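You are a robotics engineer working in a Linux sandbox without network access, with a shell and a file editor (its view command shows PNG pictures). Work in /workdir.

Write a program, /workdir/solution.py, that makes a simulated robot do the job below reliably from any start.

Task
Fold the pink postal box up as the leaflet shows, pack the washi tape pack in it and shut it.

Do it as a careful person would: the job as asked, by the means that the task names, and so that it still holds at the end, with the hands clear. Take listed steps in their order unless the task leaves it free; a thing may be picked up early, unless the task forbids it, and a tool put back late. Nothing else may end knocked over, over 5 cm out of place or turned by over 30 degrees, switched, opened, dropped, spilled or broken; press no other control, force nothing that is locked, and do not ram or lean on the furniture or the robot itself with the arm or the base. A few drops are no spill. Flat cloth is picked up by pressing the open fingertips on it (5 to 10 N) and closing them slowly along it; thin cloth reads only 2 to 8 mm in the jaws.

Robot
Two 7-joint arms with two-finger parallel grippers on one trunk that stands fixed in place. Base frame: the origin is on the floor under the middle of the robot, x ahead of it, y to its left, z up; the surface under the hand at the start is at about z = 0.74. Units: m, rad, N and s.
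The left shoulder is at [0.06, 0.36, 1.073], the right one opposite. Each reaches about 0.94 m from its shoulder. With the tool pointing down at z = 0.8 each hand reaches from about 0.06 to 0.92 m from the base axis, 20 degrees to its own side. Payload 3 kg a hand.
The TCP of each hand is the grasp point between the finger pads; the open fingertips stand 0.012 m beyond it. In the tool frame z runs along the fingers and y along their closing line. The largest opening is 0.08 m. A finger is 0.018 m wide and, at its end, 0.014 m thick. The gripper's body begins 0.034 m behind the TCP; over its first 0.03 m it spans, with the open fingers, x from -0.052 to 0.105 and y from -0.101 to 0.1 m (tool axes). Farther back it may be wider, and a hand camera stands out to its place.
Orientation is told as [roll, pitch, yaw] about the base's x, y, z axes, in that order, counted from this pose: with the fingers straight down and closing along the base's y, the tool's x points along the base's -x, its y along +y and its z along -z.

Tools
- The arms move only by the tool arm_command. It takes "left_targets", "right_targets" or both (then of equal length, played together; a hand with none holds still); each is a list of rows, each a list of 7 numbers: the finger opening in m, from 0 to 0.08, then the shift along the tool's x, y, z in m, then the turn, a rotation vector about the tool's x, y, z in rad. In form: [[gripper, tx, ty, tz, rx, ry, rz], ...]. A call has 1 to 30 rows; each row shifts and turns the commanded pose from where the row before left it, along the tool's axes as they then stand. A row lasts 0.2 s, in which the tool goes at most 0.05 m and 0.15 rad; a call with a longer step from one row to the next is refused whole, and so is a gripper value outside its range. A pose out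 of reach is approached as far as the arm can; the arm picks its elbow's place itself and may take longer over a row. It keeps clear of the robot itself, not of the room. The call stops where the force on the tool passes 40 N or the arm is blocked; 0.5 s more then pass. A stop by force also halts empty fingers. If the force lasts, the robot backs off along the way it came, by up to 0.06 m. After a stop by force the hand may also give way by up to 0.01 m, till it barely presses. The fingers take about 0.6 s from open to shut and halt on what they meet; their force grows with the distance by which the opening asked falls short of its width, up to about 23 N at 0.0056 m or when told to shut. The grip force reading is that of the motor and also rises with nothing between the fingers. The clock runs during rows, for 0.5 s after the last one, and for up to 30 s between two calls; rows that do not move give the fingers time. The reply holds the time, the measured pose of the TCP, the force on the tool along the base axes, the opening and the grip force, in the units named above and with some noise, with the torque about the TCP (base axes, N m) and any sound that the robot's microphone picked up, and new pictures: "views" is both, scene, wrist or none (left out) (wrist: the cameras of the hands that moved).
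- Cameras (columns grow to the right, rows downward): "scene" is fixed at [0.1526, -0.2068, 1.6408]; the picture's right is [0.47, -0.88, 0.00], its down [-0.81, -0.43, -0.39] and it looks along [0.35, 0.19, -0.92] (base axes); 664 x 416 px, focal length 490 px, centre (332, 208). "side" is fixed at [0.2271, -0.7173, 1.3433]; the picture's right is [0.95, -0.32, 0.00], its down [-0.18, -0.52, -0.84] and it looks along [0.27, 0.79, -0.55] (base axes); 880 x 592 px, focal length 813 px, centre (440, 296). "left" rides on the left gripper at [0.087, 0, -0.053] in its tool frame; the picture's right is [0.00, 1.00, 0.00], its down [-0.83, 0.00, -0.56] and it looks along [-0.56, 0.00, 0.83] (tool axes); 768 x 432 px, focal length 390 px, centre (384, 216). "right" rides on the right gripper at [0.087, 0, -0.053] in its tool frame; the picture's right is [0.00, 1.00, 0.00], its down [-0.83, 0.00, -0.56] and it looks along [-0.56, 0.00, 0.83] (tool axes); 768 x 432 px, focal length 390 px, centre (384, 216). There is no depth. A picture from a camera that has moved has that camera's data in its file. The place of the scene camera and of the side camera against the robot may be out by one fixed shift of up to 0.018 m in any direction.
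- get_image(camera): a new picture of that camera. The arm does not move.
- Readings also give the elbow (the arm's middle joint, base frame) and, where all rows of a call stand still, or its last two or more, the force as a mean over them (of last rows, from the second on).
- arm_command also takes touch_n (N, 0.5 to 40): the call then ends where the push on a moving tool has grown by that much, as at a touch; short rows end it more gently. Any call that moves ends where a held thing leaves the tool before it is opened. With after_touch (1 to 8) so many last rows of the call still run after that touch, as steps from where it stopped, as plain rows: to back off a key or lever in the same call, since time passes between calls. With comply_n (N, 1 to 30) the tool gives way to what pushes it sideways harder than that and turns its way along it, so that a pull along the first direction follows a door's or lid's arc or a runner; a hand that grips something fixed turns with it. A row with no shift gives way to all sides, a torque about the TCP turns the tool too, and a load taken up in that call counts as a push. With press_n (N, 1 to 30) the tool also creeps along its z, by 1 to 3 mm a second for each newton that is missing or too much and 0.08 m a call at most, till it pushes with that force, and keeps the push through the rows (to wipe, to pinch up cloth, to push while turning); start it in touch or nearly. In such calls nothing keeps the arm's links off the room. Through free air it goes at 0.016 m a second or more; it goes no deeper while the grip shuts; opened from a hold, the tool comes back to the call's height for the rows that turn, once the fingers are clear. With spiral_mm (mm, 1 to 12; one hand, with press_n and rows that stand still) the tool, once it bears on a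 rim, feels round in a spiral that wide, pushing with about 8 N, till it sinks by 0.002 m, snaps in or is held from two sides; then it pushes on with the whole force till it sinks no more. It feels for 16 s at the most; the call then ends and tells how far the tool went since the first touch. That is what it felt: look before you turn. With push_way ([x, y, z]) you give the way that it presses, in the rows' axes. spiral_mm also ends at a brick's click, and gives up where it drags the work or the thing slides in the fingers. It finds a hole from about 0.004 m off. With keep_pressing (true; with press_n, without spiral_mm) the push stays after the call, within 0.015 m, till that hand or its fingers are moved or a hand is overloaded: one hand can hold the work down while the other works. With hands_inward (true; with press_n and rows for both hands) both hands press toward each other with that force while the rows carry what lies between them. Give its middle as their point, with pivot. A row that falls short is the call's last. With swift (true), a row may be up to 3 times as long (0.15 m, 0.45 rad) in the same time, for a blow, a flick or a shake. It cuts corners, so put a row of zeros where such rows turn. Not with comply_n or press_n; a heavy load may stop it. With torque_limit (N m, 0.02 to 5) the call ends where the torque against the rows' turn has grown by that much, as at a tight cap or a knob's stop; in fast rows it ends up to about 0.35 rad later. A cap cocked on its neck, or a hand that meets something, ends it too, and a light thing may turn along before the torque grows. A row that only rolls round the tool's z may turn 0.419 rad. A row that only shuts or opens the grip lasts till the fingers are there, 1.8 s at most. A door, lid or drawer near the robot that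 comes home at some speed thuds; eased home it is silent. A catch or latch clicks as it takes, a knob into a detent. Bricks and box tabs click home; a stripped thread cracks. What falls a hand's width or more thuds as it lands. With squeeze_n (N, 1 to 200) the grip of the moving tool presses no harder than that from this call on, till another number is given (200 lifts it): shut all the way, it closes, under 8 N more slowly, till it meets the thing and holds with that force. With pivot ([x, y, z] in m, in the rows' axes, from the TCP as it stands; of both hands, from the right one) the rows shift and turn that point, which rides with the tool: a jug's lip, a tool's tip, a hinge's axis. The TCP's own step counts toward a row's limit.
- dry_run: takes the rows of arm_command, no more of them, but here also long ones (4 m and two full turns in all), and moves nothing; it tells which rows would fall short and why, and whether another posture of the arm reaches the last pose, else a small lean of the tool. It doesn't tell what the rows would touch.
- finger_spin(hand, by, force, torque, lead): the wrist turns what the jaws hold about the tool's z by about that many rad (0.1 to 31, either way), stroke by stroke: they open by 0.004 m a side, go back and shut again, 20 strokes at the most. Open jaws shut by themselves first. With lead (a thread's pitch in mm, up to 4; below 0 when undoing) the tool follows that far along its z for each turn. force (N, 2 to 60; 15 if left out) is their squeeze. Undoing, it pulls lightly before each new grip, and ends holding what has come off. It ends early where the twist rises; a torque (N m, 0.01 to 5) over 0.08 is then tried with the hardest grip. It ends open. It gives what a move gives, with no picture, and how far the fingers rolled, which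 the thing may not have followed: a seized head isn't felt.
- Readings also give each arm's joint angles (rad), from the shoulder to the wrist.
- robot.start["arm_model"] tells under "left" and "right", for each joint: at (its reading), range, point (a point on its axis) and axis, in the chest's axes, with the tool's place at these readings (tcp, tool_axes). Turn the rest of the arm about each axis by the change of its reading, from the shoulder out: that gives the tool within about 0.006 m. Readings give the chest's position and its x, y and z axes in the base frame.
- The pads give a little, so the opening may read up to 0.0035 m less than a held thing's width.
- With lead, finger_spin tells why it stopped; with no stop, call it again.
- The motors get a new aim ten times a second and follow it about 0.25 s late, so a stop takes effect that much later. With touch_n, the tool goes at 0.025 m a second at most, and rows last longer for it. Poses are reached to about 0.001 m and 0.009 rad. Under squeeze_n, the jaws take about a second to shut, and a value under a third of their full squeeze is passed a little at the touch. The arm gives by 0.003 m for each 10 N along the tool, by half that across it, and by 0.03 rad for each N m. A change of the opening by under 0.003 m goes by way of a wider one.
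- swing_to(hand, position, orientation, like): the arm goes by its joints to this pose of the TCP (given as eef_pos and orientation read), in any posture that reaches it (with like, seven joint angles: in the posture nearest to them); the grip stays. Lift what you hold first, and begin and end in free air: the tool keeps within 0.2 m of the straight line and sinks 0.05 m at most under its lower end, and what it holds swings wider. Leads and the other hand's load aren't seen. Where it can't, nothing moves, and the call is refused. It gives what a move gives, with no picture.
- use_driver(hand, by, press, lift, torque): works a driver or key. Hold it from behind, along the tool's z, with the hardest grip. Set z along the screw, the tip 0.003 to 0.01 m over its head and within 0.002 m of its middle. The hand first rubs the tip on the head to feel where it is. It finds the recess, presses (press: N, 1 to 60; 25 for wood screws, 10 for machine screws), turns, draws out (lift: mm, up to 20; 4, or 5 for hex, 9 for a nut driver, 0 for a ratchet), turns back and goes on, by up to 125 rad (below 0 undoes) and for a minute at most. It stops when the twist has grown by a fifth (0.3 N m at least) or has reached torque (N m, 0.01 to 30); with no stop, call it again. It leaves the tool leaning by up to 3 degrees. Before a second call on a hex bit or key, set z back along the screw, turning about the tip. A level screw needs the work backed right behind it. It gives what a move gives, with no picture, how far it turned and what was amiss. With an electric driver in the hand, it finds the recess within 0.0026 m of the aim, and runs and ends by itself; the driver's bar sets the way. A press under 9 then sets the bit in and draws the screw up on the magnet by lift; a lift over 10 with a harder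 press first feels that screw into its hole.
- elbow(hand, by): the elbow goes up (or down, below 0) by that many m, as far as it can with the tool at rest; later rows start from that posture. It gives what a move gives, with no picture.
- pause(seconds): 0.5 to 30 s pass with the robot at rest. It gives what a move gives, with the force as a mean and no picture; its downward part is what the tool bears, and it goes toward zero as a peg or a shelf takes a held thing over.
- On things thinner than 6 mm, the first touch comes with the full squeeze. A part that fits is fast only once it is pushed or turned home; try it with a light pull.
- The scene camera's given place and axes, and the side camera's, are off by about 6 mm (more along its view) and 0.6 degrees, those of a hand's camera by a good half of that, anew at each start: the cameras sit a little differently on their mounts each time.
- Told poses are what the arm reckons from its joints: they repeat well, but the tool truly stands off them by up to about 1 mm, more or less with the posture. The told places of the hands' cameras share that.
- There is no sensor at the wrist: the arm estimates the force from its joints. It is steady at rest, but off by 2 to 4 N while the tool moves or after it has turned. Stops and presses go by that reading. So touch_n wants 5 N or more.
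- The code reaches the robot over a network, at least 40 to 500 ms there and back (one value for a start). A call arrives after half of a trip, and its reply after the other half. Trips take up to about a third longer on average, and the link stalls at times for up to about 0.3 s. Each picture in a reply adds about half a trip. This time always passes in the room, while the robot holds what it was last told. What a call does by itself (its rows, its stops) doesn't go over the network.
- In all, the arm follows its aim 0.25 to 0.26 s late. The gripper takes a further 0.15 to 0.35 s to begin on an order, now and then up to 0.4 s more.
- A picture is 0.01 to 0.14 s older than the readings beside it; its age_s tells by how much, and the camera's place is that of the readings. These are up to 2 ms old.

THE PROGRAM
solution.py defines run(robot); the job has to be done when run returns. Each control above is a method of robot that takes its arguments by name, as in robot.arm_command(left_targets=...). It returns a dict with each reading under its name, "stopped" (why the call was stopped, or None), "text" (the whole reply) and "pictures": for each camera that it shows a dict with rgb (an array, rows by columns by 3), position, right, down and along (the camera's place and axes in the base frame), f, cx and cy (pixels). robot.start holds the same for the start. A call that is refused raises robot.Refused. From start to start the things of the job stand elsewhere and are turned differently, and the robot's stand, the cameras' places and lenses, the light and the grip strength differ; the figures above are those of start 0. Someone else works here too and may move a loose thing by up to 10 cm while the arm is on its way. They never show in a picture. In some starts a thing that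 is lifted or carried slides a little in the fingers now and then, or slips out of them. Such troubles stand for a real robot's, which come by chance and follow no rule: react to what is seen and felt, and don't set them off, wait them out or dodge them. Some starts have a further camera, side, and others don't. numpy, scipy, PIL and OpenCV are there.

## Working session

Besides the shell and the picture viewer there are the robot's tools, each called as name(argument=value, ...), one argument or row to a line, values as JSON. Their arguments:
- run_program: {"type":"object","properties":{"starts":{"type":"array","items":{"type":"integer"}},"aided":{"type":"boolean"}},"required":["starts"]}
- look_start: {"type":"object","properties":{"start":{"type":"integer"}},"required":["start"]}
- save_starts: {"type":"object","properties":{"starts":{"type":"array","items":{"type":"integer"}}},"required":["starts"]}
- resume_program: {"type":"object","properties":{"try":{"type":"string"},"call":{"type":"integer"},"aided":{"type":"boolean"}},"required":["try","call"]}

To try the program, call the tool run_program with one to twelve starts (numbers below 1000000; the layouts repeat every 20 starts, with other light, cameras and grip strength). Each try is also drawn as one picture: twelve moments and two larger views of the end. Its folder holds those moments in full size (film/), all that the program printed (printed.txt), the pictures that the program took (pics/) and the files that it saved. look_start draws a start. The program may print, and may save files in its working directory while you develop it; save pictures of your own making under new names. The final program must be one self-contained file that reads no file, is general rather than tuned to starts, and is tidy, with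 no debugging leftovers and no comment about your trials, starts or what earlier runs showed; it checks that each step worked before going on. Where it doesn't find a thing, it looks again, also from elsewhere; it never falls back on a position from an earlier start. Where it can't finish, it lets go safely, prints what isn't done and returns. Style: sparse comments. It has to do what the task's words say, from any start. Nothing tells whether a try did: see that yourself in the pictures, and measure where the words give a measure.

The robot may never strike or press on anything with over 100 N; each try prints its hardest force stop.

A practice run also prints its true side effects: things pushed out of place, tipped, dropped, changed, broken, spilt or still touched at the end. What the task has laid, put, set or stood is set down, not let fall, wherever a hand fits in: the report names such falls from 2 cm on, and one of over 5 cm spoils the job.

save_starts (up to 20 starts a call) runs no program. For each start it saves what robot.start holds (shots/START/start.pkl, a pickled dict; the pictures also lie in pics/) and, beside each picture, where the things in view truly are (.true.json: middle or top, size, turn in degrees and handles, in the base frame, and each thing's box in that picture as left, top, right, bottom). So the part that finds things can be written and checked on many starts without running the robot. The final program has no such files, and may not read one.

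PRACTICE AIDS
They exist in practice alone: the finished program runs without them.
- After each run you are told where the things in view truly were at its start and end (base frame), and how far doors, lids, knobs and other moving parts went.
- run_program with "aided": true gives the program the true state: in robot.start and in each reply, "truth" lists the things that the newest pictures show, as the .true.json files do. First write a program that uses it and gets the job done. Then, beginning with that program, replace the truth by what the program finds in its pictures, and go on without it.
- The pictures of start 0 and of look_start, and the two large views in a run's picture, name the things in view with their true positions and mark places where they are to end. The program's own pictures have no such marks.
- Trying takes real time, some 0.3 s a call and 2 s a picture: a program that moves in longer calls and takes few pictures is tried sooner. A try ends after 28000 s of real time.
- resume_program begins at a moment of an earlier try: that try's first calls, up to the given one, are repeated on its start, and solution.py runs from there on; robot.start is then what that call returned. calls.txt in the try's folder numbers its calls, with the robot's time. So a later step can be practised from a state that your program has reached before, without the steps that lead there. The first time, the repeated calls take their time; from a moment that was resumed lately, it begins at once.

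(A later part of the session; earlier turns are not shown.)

```bash
cd /workdir && ls && ls dev && cat dev/geo.py && cat dev/base3.py
```

```text
dev
pics
runs
shots
solution.py
start0
arms.py
base0.py
base1.py
base2.py
base3.py
boxed.txt
e12.py
e13.py
e14.py
e15.py
e16.py
e17.py
e18.py
e19.py
e20.py
e23.py
e24.py
e28.py
e30.py
e32.py
e34.py
e35.py
e38.py
e39.py
e40.py
geo.py
last.sh
mk.sh
mont.py
rect.py
s3.py
s3_old.py
sim.py
steps.py
t1.py
import numpy as np, cv2, json, pickle
from scipy.spatial.transform import Rotation as Rot
np.set_printoptions(suppress=True, precision=1, linewidth=200)
L, R = 'left', 'right'
X, Y, Z = np.eye(3)
TIP = 12.2
def cos(a): return np.cos(np.radians(a))
def sin(a): return np.sin(np.radians(a))
def atan(y, x): return np.degrees(np.arctan2(y, x))
def frame(p=(0, 0, 0), axes=np.eye(3)):
    m = np.eye(4); m[:3, :3] = axes; m[:3, 3] = p
    return m
def shift(x=0, y=0, z=0): return frame((x, y, z))
def turn(axis, deg, about=(0, 0, 0)):
    r = Rot.from_rotvec(np.multiply(axis, np.radians(deg))).as_matrix()
    return frame(about - r @ about, r)
def put(m, pts): return np.asarray(pts, float) @ m[:3, :3].T + m[:3, 3]
inv = np.linalg.inv
def tool(p, camera, lean=0, toward=0, at=(0, 0, 0)):
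    m = turn((-sin(toward), cos(toward), 0), lean) @ turn(Z, camera) @ np.diag([1., -1, -1, 1])
    return frame(p) @ m @ frame(np.negative(at))
def blank():
    P = {'base': (None, None, None, [(-90.7, -53.5), (90.7, -53.5), (90.7, 53.5), (-90.7, 53.5)]),
         'F': ('base', (0, -53.5, 1), -X, [(-88.4, -53.5), (-88.4, -100.5), (88.4, -100.5), (88.4, -53.5)]),
         'B': ('base', (0, 53.5, 1), X, [(-88.4, 53.5), (88.4, 53.5), (88.4, 101.4), (-88.4, 101.4)]),
         'lid': ('B', (0, 101.4, 1), X, [(-82.5, 101.4), (82.5, 101.4), (82.5, 206), (-82.5, 206)]),
         'tk': ('lid', (0, 206, 1), X, [(-78, 206), (78, 206), (78, 228), (72, 242), (58, 248), (-58, 248), (-72, 242), (-78, 228)])}
    for s, k in ((-1, 'l'), (1, 'r')):
        for name, parent, u, pts in (
                ('fe', 'F', 88.4, [(88.4, -56), (88.4, -99), (112, -97), (137, -82), (137, -56)]),
                ('be', 'B', 88.4, [(88.4, 56), (137, 56), (137, 82), (112, 97), (88.4, 99)]),
                ('O', 'base', 90.7, [(90.7, -53.5), (138.8, -53.5), (138.8, 53.5), (90.7, 53.5)]),
                ('T', k + 'O', 138.8, [(138.8, -52), (143.6, -52), (143.6, 52), (138.8, 52)]),
                ('I', k + 'T', 143.6, [(143.6, -51), (188.5, -48), (188.5, 48), (143.6, 51)]),
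                ('w', 'lid', 82.5, [(82.5, 103), (92.5, 107.4), (102.5, 116.4), (112.5, 129.4), (122, 148), (122, 187), (82.5, 200)])):
            P[k + name] = (parent, (s * u, 0, 1), -s * Y, [(s * a, b) for a, b in pts][::s])
    return P
PANELS = blank()
def panel(name, ang):
    parent, at, axis, _ = PANELS[name]
    return np.eye(4) if parent is None else panel(parent, ang) @ turn(axis, ang.get(name, 0), at)
def rv(m): return Rot.from_matrix(m[:3, :3]).as_rotvec()
class Chain:
    def __init__(s, m, chest):
        s.zero = np.array(m['at']); s.limits = np.array(m['range']).T
        s.points = put(chest, np.array(m['point']) * 1000)
        axes = np.array(m['axis']) @ chest[:3, :3].T
        s.axes = axes / np.linalg.norm(axes, axis=1)[:, None]
        s.tcp = chest @ frame(np.array(m['tcp']) * 1000, Rot.from_matrix(np.transpose(m['tool_axes'])).as_matrix())
    def forward(s, q):
        m, points, axes = np.eye(4), [], []
        for p, a, r in zip(s.points, s.axes, Rot.from_rotvec(s.axes * (q - s.zero)[:, None]).as_matrix()):
            points.append(put(m, p)); axes.append(m[:3, :3] @ a)
            m = m @ frame(p - r @ p, r)
        return m @ s.tcp, np.array(points), np.array(axes)
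    def solve(s, goal, out=110):
        side = np.sign(s.points[0, 1]); n = side * np.cross(Z, put(goal, (0, 0, -210)) - s.points[0]); n /= np.linalg.norm(n)
        for q7 in (-.8, -2.8, 1.2):
            q = np.array([-.5, .3, 1., 2.3, -.4, .9, q7])
            for it in range(80):
                m, p, a = s.forward(q)
                w = .1 * (it < 60)
                e = np.r_[goal[:3, 3] - m[:3, 3], 300 * rv(goal @ inv(m)), w * (out - n @ (p[3] - p[0]))]
                J = np.c_[np.cross(a, m[:3, 3] - p), 300 * a, w * (np.cross(a, p[3] - p) @ n) * (np.arange(7) < 3)]
                if np.abs(e).max() < .3: return q
                q = np.clip(q + np.clip(np.linalg.solve(J @ J.T + 30 * np.eye(7), J @ e), -.3, .3), s.limits[0] + .05, s.limits[1] - .05)
        return None
import re
ARM={'left': {'at': [0.28833, 0.42289, 0.06091, 1.71775, -0.02705, 1.00025, 0.35989], 'range': [[-2.86234, 2.86234], [-1.72788, 1.72788], [-2.86234, 2.86234], [0.10472, 3.03687], [-2.86234, 2.86234], [-0.57596, 3.12414], [-3.64774, 2.07694]], 'point': [[0.06, 0.36, 0.0], [0.06, 0.36, 0.0], [0.1843, 0.3231, 0.2882], [0.2549, 0.297, 0.2544], [0.6001, 0.1697, 0.1169], [0.6001, 0.1697, 0.1169], [0.6826, 0.1386, 0.01]], 'axis': [[0.0, 0.0, -1.0], [0.2843, 0.9587, 0.0], [-0.3935, 0.1167, -0.9119], [0.337, 0.9412, -0.025], [-0.7885, 0.2966, 0.5388], [0.3508, 0.9364, -0.0022], [-0.0006, 0.0026, 1.0]], 'slides': [False, False, False, False, False, False, False], 'tcp': [0.6827, 0.1383, -0.09], 'tool_axes': [[-1.0, -0.0014, -0.0006], [-0.0014, 1.0, -0.0026], [0.0006, -0.0026, -1.0]]}, 'right': {'at': [0.03613, -0.39043, 0.08203, 2.57384, 0.0377, 0.95539, 0.08988], 'range': [[-2.86234, 2.86234], [-1.72788, 1.72788], [-2.86234, 2.86234], [0.10472, 3.03687], [-2.86234, 2.86234], [-0.57596, 3.12414],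 [-3.64774, 2.07694]], 'point': [[0.06, -0.36, 0.0], [0.06, -0.36, 0.0], [-0.0602, -0.3643, 0.2922], [0.0156, -0.3548, 0.3235], [0.3752, -0.3192, 0.1698], [0.3752, -0.3192, 0.1698], [0.4631, -0.3113, 0.063]], 'axis': [[0.0, 0.0, 1.0], [-0.0361, 0.9993, 0.0], [-0.3803, -0.0137, 0.9248], [-0.1117, 0.9933, -0.0312], [0.8143, 0.0735, -0.5758], [-0.0901, 0.9959, -0.0003], [0.0018, -0.0002, -1.0]], 'slides': [False, False, False, False, False, False, False], 'tcp': [0.4633, -0.3113, -0.037], 'tool_axes': [[-1.0, -0.0003, -0.0018], [-0.0003, 1.0, -0.0002], [0.0018, -0.0002, -1.0]]}}
SHORT = {'front wall':'F','back wall':'B','left front ear':'lfe','left back ear':'lbe','right front ear':'rfe','right back ear':'rbe',
 'left outer wall':'lO','left wall top':'lT','left inner wall':'lI','right outer wall':'rO','right wall top':'rT','right inner wall':'rI',
 'lid':'lid','left lid wing':'lw','right lid wing':'rw','tuck flap':'tk'}
NOISE=np.diag([.6]*3+[.004]*3)**2
TCP=shift(z=-TIP)
class Stop(Exception): pass
class Bot:
    def __init__(s, robot):
        s.r = robot; s.last = robot.start; s.aim={}; s.g={}; s.C={}
        s.box=np.eye(4); s.T={}; s.ang={}; s.shown={}; s.notes={}; s.jf=open('joints.txt','w')
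        s.logf=open('log.txt','w'); s.n=0
        if 'left_eef_pos' not in s.last: s.last=robot.pause(seconds=.5)
        for h in (L,R):
            s.sync(h); w=s.last[h+'_grip_width']*1000; s.g[h]=0 if s.last[h+'_finger_force']>4 else min(80,max(0,w))
        s.truth(robot.start)
    def log(s,*a): print(*a,file=s.logf,flush=True)
    def read(s,h): return frame(np.array(s.last[h+'_eef_pos'])*1000,Rot.from_euler('xyz',s.last[h+'_orientation']).as_matrix()@np.diag([-1.,1,-1]))
    def sync(s,h): s.aim[h]=s.read(h); s.C[h]=NOISE.copy()
    def at(s,h): return inv(s.box)@s.aim[h]@inv(TCP)
    def real(s,h): return inv(s.box)@s.read(h)@inv(TCP)
    def filt(s,h,d,free):
        A=np.eye(6); A[:3,3:]=np.cross(d,np.eye(3))
        C=A@s.C[h]@A.T+NOISE*.01
        if free:
            m=s.read(h); e=np.r_[m[:3,3]-s.aim[h][:3,3],rv(m@inv(s.aim[h]))]
            if e@np.linalg.solve(C+NOISE,e)>40:
                s.log('  resync',h,e[:3],e[3:]*1000); s.sync(h); return
            K=C@inv(C+NOISE); d=K@e; C=C-K@C
            s.aim[h]=frame(s.aim[h][:3,3]+d[:3],Rot.from_rotvec(d[3:]).as_matrix()@s.aim[h][:3,:3])
        s.C[h]=C
    def truth(s,r):
        s.seen=[SHORT.get(t['name'][16:]) for t in r.get('truth') or []]
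        for t in r.get('truth') or []:
            s.T[t['name']]=t
            k=SHORT.get(t['name'][16:])
            if k: s.ang[k]=t['now']
        s.ang.update(r.get('angles',{}))
        for k,v in r.get('notes',{}).items(): s.notes[k]=(min if k=='ARMGAP' else max)(v,s.notes.get(k,v))
        if 'left_joint angles' in r and 'notes' not in r: print(json.dumps([list(r[h+'_joint angles']) for h in (L,R)]),file=s.jf,flush=True)
    def locate(s):
        b=s.T['pink postal box']; s.box=shift(b['centre'][0]*1000,b['centre'][1]*1000,740)@turn(Z,b['yaw'])
    def play(s,W,v=40,w=.14,tag='',free=False,**kw):
        W={h:[(x if isinstance(x,tuple) else (x,None)) for x in W[h]] for h in W}
        n=len(next(iter(W.values()))); P={h:[(s.aim[h],s.g[h])] for h in W}
        for i in range(n):
            to={h:s.box@W[h][i][0]@TCP for h in W}; d={h:inv(P[h][-1][0])@to[h] for h in W}
            m=int(np.ceil(max(1,*[max(np.linalg.norm(x[:3,3])/v,np.linalg.norm(rv(x))/w) for x in d.values()])))
            for h in W:
                a,g=P[h][-1]; g=g if W[h][i][1] is None else W[h][i][1]
                P[h]+=[(a@frame(d[h][:3,3]*k/m,Rot.from_rotvec(rv(d[h])*k/m).as_matrix()),g) for k in range(1,m+1)]
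        a=0
        while a<len(P[h])-1:
            rows={}
            for h in W:
                q=[(s.aim[h],0)]+P[h][a+1:a+31]; st=[inv(x[0])@y[0] for x,y in zip(q,q[1:])]
                rows[h+'_targets']=[[float(x) for x in (y[1]/1000,*m[:3,3]/1000,*rv(m))] for m,y in zip(st,q[1:])]
            s.last=s.r.arm_command(**rows,**kw); s.n+=1
            was=dict(s.aim)
            for h in W: s.aim[h],s.g[h]=P[h][a:a+31][-1]
            s.truth(s.last)
            if s.last['stopped'] or 'out of reach' in s.last['text']:
                for h in (L,R) if 'limit' in s.last['text'] else W: s.sync(h)
                s.report('STOP '+tag,list(W))
                if 'left the tool' in s.last['text']: a+=max(1,int(re.search(r'stopped in row (\d+)',s.last['text']+' stopped in row 31')[1])-1); continue
                if 'touch_n' in kw and 'limit' not in s.last['text']: return s.last
                s.pic('side','scene'); raise Stop(s.last['text'])
            if 'press_n' in kw:
                for h in W: s.sync(h); s.C[h][:3,:3]+=np.eye(3)*100
            for h in W: s.filt(h,(s.aim[h]-was[h])[:3,3],free is True or free==h)
            if 'heard' in s.last['text'] and not tag: s.report('sound',list(W))
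            a+=30
        if tag: s.report(tag,list(W))
        return s.last
    def go(s,h,*poses,g=None,**kw):
        poses=list(poses)
        if g is not None: poses[0]=(poses[0],g)
        return s.play({h:poses},**kw)
    def swing(s,h,pose,out=110):
        m=s.box@pose@TCP; q=Chain(ARM[h],shift(z=1072.8)).solve(m,out)
        if q is None: s.log('no posture',h); return s.go(h,pose,free=True)
        try: s.last=s.r.swing_to(hand=h,position=[float(x) for x in m[:3,3]/1000],orientation=[float(x) for x in Rot.from_matrix(m[:3,:3]@np.diag([-1.,1,-1])).as_euler('xyz')],like=[float(x) for x in q])
        except s.r.Refused as e: s.log('refused',str(e)[:200]); return s.go(h,pose,free=True)
        s.n+=1; s.sync(h); s.truth(s.last)
        s.log('swing',h,round(s.last['t']),q,np.array(s.last[h+'_joint angles'])-q,s.last['stopped'] or '')
    def grip(s,h,g,**kw): return s.go(h,s.at(h),g=g,**kw)
    def report(s,tag,hs=()):
        r=s.last; o=f"[{s.n}:{r['t']:.0f}] {tag}"
        for h in hs:
            o+=f" {h[0]}{s.real(h)[:3,3].round()} e{(s.real(h)-s.at(h))[:3,3]} F{(s.box[:3,:3].T@r[h+'_force']).round()} g{r[h+'_grip_width']*1000:.1f}"
        b=s.T.get('pink postal box')
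        if b: o+=f" |box{put(inv(s.box),np.array(b['centre'])*1000).round()} {b['yaw']-atan(s.box[1,0],s.box[0,0]):.0f}/{b['tilt']}"
        for k in SHORT.values():
            a=s.ang.get(k,0)
            if abs(a-s.shown.get(k,0))>=1.5: o+=f' {k}={a:.0f}'; s.shown[k]=a
        known=("stops so far",'t:','left_','right_','chest','left joints allow','right joints allow')
        o+=''.join(' !!'+l[:130] for l in r['text'].split('\n') if not l.startswith(known))
        if s.notes: o+=' {'+' '.join(f'{k}={v:.0f}' for k,v in s.notes.items() if k[1:]!='f:F' and not (k in ('Lf:lO','Lf:lI','Rf:rO','Rf:rI') and v>10))+'}'; s.notes={}
        s.log(' '.join(o.replace('. ',' ').replace('.]',']').replace('[ ','[').split()))
    def pause(s,t,tag='pause',hs=()):
        s.last=s.r.pause(seconds=t); s.n+=1; s.truth(s.last)
        if tag: s.report(tag,hs)
    def pic(s,*cams):
        for c in cams:
            r=s.r.get_image(camera=c); s.n+=1; s.truth(r)
        return r['pictures'][c]
def up(z): return shift(z=z)
def press(b,h,pose,n=16,tag='press'):
    b.go(h,up(3)@pose,free=True)
    b.go(h,*[b.at(h)]*5,press_n=n,push_way=[float(x) for x in -b.aim[h][2,:3]],keep_pressing=True,tag=tag)
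def lift(b,h,dz=30,**kw):
    b.go(h,up(dz)@b.at(h),**kw)
    b.C[h][:3,:3]+=np.eye(3)*100; b.filt(h,np.zeros(3),True)
XB=(-8.7,0,0); XC=(8.7,0,0)
def step_front(b):
    b.locate(); F=L; U=-40
    P=lambda v,z,u=U: tool((u,v,z),-90,3,90,XB)
    hold=tool((10,38,2),-90,38,90,XB)
    b.go(F,P(-50,200,-300),free=True,g=30)
    b.go(R,up(100)@hold,g=80,free=True)
    press(b,R,hold)
    b.go(F,P(-116,100,-200),P(-112,60),free=True)
    b.pic('left'); b.locate()
    def arc(a,r): return (-53.5-r*cos(a),r*sin(a)+.7)
    for k in range(3):
        c=1.1
        b.go(F,P(-107.5,4),P(-104.5,c),v=4)
        for d,gain in ((2.5,.8),(1,.8),(None,.5)):
            c+=np.clip(gain*(.6-put(b.real(F),XB)[2]),-.7,.7)
            if d: b.go(F,P(-100.5-d,c))
        b.go(F,*[P(v,c) for v in (-100,-98,-96.5)],*[P(*arc(a,42.5)) for a in (3,9,17,26,35,44,50)],tag='flick')
        b.go(F,P(-110,32),v=10,tag='back',free=True)
        b.locate()
        if b.ang['F']>10: break
    P=lambda v,z: tool((U,v,z),-90,18,-90,XB)
    b.go(F,P(-108,7),v=10)
    b.go(F,*[P(*arc(a,r)) for a,r in [(8,46),(14,42),(22,40),(32,39)]+[(a,38) for a in range(42,143,10)]+[(147,38)]*3],tag='over')
    b.pause(10,hs=[F])
    b.go(F,*[P(*arc(a,38)) for a in range(132,60,-15)],P(-75,90),tag='front done',free=True)
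    b.go(L,tool((-178,-50,130),-135),free=True)
    lift(b,R,70)
    b.go(R,tool((220,80,150),-45),free=True)
    b.pic('scene')

def park(b,h):
    s=-1 if h==R else 1
    b.swing(h,inv(b.box)@tool((430,s*400,960),s*135))
def run(robot):
    b=Bot(robot)
    try: job(b)
    except Stop: pass
```

```bash
cd /workdir && cat dev/s3.py && for e in e30 e38 e39 e40; do echo "## $e"; cat dev/$e.py; done; cat dev/mk.sh dev/last.sh dev/boxed.txt
```

```text
FH=(0,-53.5,1); BH=(0,53.5,1)
def side_of(h): return (1,'r') if h==R else (-1,'l')
def other(h): return L if h==R else R
def grab_front(b,h,u,lean=0):
    s=1 if h==R else -1; az=90-90*s
    b.locate()
    g=tool((u,-53.5,28),az,lean,az)
    b.go(h,up(60)@g,g=40,free=True); b.swing(h,up(70)@g)
    b.go(h,g,free=True)
    b.grip(h,0,tag='grab')
    return g
def carry(b,h,g,box):
    d=inv(b.box)@box
    b.go(h,up(4)@g,d@up(4)@g,d@g,v=20,w=.08); b.box=box
def step_back(b):
    g=grab_front(b,L,18,11)
    def fork(p,slope,out,m,gap): return frame(p)@turn(X,slope)@turn(Z,-out)@turn(X,m-90)@tool((0,0,0),0,at=(0,1-gap/2,0))
    def spot(H,gam,B=0,l=0,u=102): return put(up(H)@turn(X,gam,FH)@panel('lid',dict(B=B,lid=l)),(u,166,1))
    H=110; sl=-np.degrees(np.arcsin(H/301)); v=spot(H,sl)[1]
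    b.play({R:[(fork((140,v,60),-15,90,54,70),70)],L:[up(H)@turn(X,sl/2,FH)@g]},free=R,tag='raised')
    b.go(R,fork((135,v,13),-15,90,54,70),fork((108,v,13),-15,90,54,70),v=10,tag='under')
    ts=np.linspace(0,1,13)[1:]; H1=20; G=18
    def mid(t):
        h=H+(H1-H)*t
        return fork(spot(h,sl+(G-sl)*t,4*t,6*t)-Z*18*(1-t),43*t-15,90-65*t,54-50*t,70), up(h)@turn(X,sl/2*(1-t),FH)@g
    b.play({R:[mid(t)[0] for t in ts],L:[mid(t)[1] for t in ts]},tag='lifted')
    def wing(G,B,l,gap=2,H=H1): return fork(spot(H,G,B,l),G+B+l,25,0,gap)
    b.go(R,*[(wing(G,4,6,k),k) for k in (55,40,25,12,5)],v=8)
    b.grip(R,0,tag='pinch')
    def fold(Bs,tag,most=99):
        W={L:[],R:[]}
        for B in Bs:
            h=np.interp(B,[20,60],[H1,0])
            W[R].append(wing(np.interp(B,[4,10,40,65],[G,17,7,0]),B,min(most,np.interp(B,[4,10,20,40,65,90,110,160],[6,22,28,28,8,-28,-55,-117])),H=h))
            W[L].append(up(h)@turn(X,np.interp(B,[60,110],[0,12]),FH)@g)
        b.play(W,tag=tag)
    fold((7,10,20,30,40,50),'crack'); fold(range(60,111,10),'mid'); fold(np.linspace(120,158,6),'over')
    b.pic('side')
    b.pause(30,hs=[R])
    fold(np.linspace(150,90,7),'return',-55)
    b.go(L,g)
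    b.grip(R,50,tag='open')
    b.go(R,shift(60)@b.at(R),free=True)
    b.go(R,up(60)@b.at(R)); park(b,R)
    b.pic('scene'); b.report('end')
def step_ear(b,h,end,peak=152):
    s,k=side_of(h); e=1 if end=='b' else -1
    def A(phi,off=0):
        z=14+phi/50
        n=np.array([s*sin(phi),e*cos(phi),0]); way=(27-phi/30)*s*X+(5+3*n[1] if e>0 else 6*n[1])*Y
        p=(s*(88.4+33*cos(phi)),e*(54-33*sin(phi)),z)+n*(12*abs(n[0])+8.6*abs(n[1])+1+off)
        return tool(p,-90,np.linalg.norm(way),atan(way[1],way[0]))
    start=A(0,18+7*e); above=start@shift(z=-70)
    b.go(h,above,g=0,free=True)
    if e>0: b.swing(h,up(10)@above)
    b.go(h,start,*[A(a) for a in np.linspace(0,75,6)],tag=k+end+'e')
    b.go(h,*[A(a) for a in np.linspace(90,peak,6)],tag=k+end+'e')
    b.pic('side')
    b.pause(3,'')
    b.go(h,*[A(a) for a in np.linspace(peak-20,60,5)],A(60)@shift(z=-70),tag='off',free=True)
def step_side(b,h,g,V=-15):
    s,k=side_of(h); o=other(h); az=90-90*s
    def P(u,z,lean,gap=0,v=V,c=13): return tool((s*u,v,z),-90,lean,az,(0,s*(gap/2+c),0)),gap
    roll=turn(Y,-s*8,(-s*188,0,0))
    b.play({o:[roll@g],h:[P(215,70,33)]},free=h,tag='rolled')
    b.go(h,P(205,24,32),P(179,24,32),v=12)
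    def low(a):
        hu,hz=279*cos(a)-188,279*sin(a); return P(hu+np.sqrt(97**2-(54-hz)**2)-7.5,26,32)
    rolls=(7,6,5,4,3,2,1,0)
    b.play({o:[turn(Y,-s*a,(-s*188,0,0))@g for a in rolls],h:[low(a) for a in rolls]},tag='down')
    b.go(h,*[P(90.7+97*cos(a)-7.5,97*sin(a)-28,32) for a in range(38,75,6)],tag='half')
    b.go(h,P(103,71,29),P(97,77,25),P(91,82,21),tag='raised')
    b.go(h,*[P(88-40*sin(a),52+34*cos(a),20-a*.1) for a in range(10,61,10)],tag='bent')
    b.go(h,P(63,66,12,10,c=0),P(62,64,12,25,c=0),P(62,62,12,36,c=0),P(62,61,12,36,c=0),tag='opened')
    b.go(h,*[P(62,z,l,36,c=0) for z,l in ((48,12),(36,9),(19,0),(12,0))],v=6,tag='straddle')
    b.go(h,*[P(92.5-gap,12,0,gap,c=0) for gap in (30,24,18,13,8.5)],P(84,6,0,8.5,c=0),tag='closing')
    b.go(h,*[b.at(h)]*10,press_n=29,tag='press')
    b.grip(h,20)
    b.go(h,P(78,90,0,20,c=0),free=True,tag='off')
def step_pack(b,h):
    b.pic('scene'); t=b.T['washi tape pack']
    yaw=(t['yaw']-45+90)%180-90+45
    g=inv(b.box)@tool((t['centre'][0]*1000,t['centre'][1]*1000,750),yaw)
    b.grip(h,75); b.swing(h,up(130)@g)
    b.go(h,g,free=True); b.grip(h,0,tag='pack'); b.go(h,up(140)@g)
    b.pic('scene'); b.locate(); to=tool((0,-1,12.3),180)
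    b.go(h,up(130)@to,up(10)@to,free=True); b.go(h,to,v=5,tag='set')
    b.grip(h,50); b.go(h,up(110)@to,free=True,tag='packed')
def flap_frame(name,phi,B,along):
    lid=panel('lid',dict(B=B,lid=phi-B))
    if name=='tk': return lid@shift(along,206,1)@turn(Z,90)
    s=1 if name=='rw' else -1
    return lid@shift(s*82.5,101.4+along,1)@turn(Z,90-90*s)
def hook(length,psi,lean,cam,slack=0,depth=15):
    gap=(depth*cos(lean+psi)+1.8)/sin(lean+psi)
    return tool((length*cos(psi),0,length*sin(psi)),cam,lean,0,(0,-np.sign(-cam)*(gap/2-.9),-depth)),gap+slack
def poke(r,psi,lean,cam,gap=18):
    return tool((r*cos(psi)+sin(psi),0,r*sin(psi)-cos(psi)),cam,lean,0,(0,-np.sign(-cam)*gap/2,0)),gap
def step_wing(b,h,peak=166):
    s,k=side_of(h); cam=-90*s
    def at(phi,x): return flap_frame(k+'w',phi,84,60)@x[0],x[1]
    first=at(12,hook(44,0,35,cam,40))
    b.go(h,up(70)@first[0],g=first[1],free=True); b.swing(h,up(80)@first[0])
    b.go(h,first,*[at(12,hook(39.5,0,35,cam,x)) for x in (40,25,12,4)],v=20,tag='at wing')
    b.go(h,*[at(12,hook(39.5,a,35-a*.35,cam)) for a in np.linspace(0,66,8)],tag='hooked')
    b.go(h,*[at(np.interp(a,[85,130],[12,-19]),poke(np.interp(a,[80,120],[27,31]),a,np.interp(a,[80,120],[10,0]),cam)) for a in np.linspace(80,110,4)],tag='poke')
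    b.go(h,*[at(np.interp(a,[85,130],[12,-19]),poke(31,a,0,cam)) for a in np.linspace(120,peak,6)],tag='over')
    b.pic('side'); b.pause(5,'')
    b.go(h,*[at(np.interp(a,[100,140],[20,-19]),poke(31,a,0,cam)) for a in np.linspace(150,80,6)],tag='back')
    b.go(h,up(60)@b.at(h),free=True,tag='off')
def let_go(b,h):
    b.grip(h,30); b.go(h,up(90)@b.at(h),free=True); park(b,h)
def step_tuck(b,peak=125,U=20):
    cam=-90
    def at(phi,x): return flap_frame('tk',phi,83,U)@x[0],x[1]
    first=at(12,hook(46,0,35,cam,40))
    b.go(R,up(70)@first[0],g=first[1],free=True); b.swing(R,up(80)@first[0])
    b.go(R,first,*[at(12,hook(42,0,35,cam,x)) for x in (40,25,12,4)],v=20,tag='at tuck')
    b.go(R,*[at(12+a/8,hook(42,a,35-a*.35,cam)) for a in np.linspace(0,66,8)],tag='hooked')
    b.go(R,*[at(20,poke(np.interp(a,[80,110],[29,32]),a,np.interp(a,[80,120],[10,0]),cam)) for a in np.linspace(80,peak,6)],tag='poke')
    def on_tuck(phi,tk,lean,r=32):
        past=phi+tk-lean>180
        p=put(panel('tk',dict(B=83,lid=phi-83,tk=tk)),(U,206+r-13*past,0))
        return tool(p,0,lean,-90,(0,-9-13*past,0))
    def way(phis): return [on_tuck(p,np.interp(p,[20,50,140],[peak,110,106]),np.interp(p,[70,140],[0,20])) for p in phis]
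    b.go(R,*way(range(30,71,10)),tag='up')
    b.pic('side')
    b.grip(L,24); b.go(L,up(30)@b.at(L),shift(-60,0,40)@b.at(L),shift(-150,0,60)@b.at(L),free=True,tag='left')
    b.go(R,*way((80,90,100,108)),tag='upright')
    b.pause(5,'')
    b.go(R,on_tuck(95,90,5),on_tuck(85,70,0),up(40)@on_tuck(80,60,0),tag='off')
    park(b,L); b.pic('scene'); b.report('lid up')
def step_close(b,h=R,U=0,r=24,beta=30,TK=105):
    b.locate(); B=b.ang['B']; phi0=B+b.ang['lid']; tk0=b.ang['tk']
    gap=r*sin(beta)+r*cos(beta)*np.tan(np.radians(180-TK-beta))+2.4
    def V(phi,tk,r=r):
        p=put(panel('tk',dict(B=B,lid=phi-B,tk=tk)),(U,206+r,0))
        return tool(p,0,max(-35,phi+tk-270+beta),-90,(0,0,0))
    def row(m,g): return m@shift(0,-g/2),g
    first=row(V(phi0,tk0-15),60)
    b.grip(h,60); b.swing(h,up(50)@first[0])
    b.go(h,first,free=True)
    b.go(h,*[row(V(phi0+(95-phi0)*t,tk0+(TK-tk0)*t),60-15*round(t)) for t in np.linspace(0,1,7)],tag='folded')
    b.go(h,*[row(V(100,TK),g) for g in (gap+6,gap,gap)],tag='gripped')
    b.pic('side')
    b.go(h,*[row(V(p,TK),gap) for p in range(107,150,7)],tag='near')
    b.pic('side')
    b.go(h,*[row(V(p,TK),gap) for p in (155,160,165)],tag='in')
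    b.pic('side')
    rear=put(b.at(h),(0,-gap/2,0)); s2=np.hypot(rear[1]-53.5-48*cos(B),rear[2]-49)
    def W(phi,lean,g): return tool(put(panel('lid',dict(B=B,lid=phi-B)),(U,101.4+s2,0)),0,lean,-90,(0,-g/2,0)),g
    b.go(h,W(166,24,gap+8),W(167,16,gap+16),W(169,8,gap+24),tag='loose')
    b.go(h,*[W(p,8,gap+24) for p in (173,177,180,182)],tag='home')
    b.pic('side'); b.pause(5,'')
    b.go(h,up(80)@b.at(h),tag='off')
    b.pause(20); b.pic('side')
def grab_side(b,h,v=-30,lean=10):
    s,k=side_of(h); b.locate()
    g=tool((s*88.3,v,28),-90,lean,-90)
    b.go(h,up(80)@g,g=40,free=True); b.swing(h,up(70)@g)
    b.go(h,g,free=True)
    b.grip(h,0,tag='grab')
    return g
## e30
def job(b):
    park(b,R)
    b.pic('scene'); b.locate()
    step_back(b)
    b.grip(L,40,tag='let go')
    g=grab_front(b,L,-55,22)
    carry(b,L,g,shift(420,-70,740)@turn(Z,-68))
    step_ear(b,R,'b'); step_ear(b,R,'f')
    step_side(b,R,g)
    b.pic('side')
## e38
def let_go(b,h):
    b.grip(h,40,tag='open'); b.go(h,up(90)@b.at(h),free=True,tag='up'); park(b,h)
def job(b):
    b.pic('scene'); b.locate()
    let_go(b,L)
    g=grab_front(b,R,55,22)
    carry(b,R,g,shift(410,-80,740)@turn(Z,-90))
    step_ear(b,L,'b'); step_ear(b,L,'f')
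    step_side(b,L,g)
    park(b,L); let_go(b,R)
    step_pack(b,L)
    g=grab_front(b,L,-55,22)
    carry(b,L,g,shift(400,-70,740)@turn(Z,-75))
    step_wing(b,R)
    b.pic('side')
## e39
def job(b):
    b.pic('scene'); b.locate()
    g=grab_front(b,L,-55,22)
    step_wing(b,R)
    b.pic('side')
## e40
def job(b):
    b.pic('scene'); b.locate()
    g=grab_side(b,L)
    carry(b,L,g,shift(380,-70,740)@turn(Z,-85))
    step_tuck(b)
    g=grab_side(b,R)
    carry(b,R,g,shift(500,-70,740)@turn(Z,-55)); let_go(b,R); b.pic('scene')
    step_close(b)
cd /workdir; cat dev/geo.py dev/base3.py dev/s3.py dev/$1.py > solution.py; python -c "import solution"
cd /workdir; date +%T; for d in $(ls -d runs/*/ | tail -${1:-1}); do echo == $d $(ls $d/pics | grep -v json | grep -v ^000 | tr '\n' ' '); cat $d/log.txt | tail -${2:-200}; done
box=(400,-70,-75),pack=(400,-70,-75,12.2),latched='rl',ang=dict(F=(86,81),lfe=89,lbe=89,rfe=89,rbe=89,rO=(90,51),rT=(90,50),rI=(90,66),lO=(90,51),lT=(90,50),lI=(90,66),B=(84,88),lid=(-62,-57)
```

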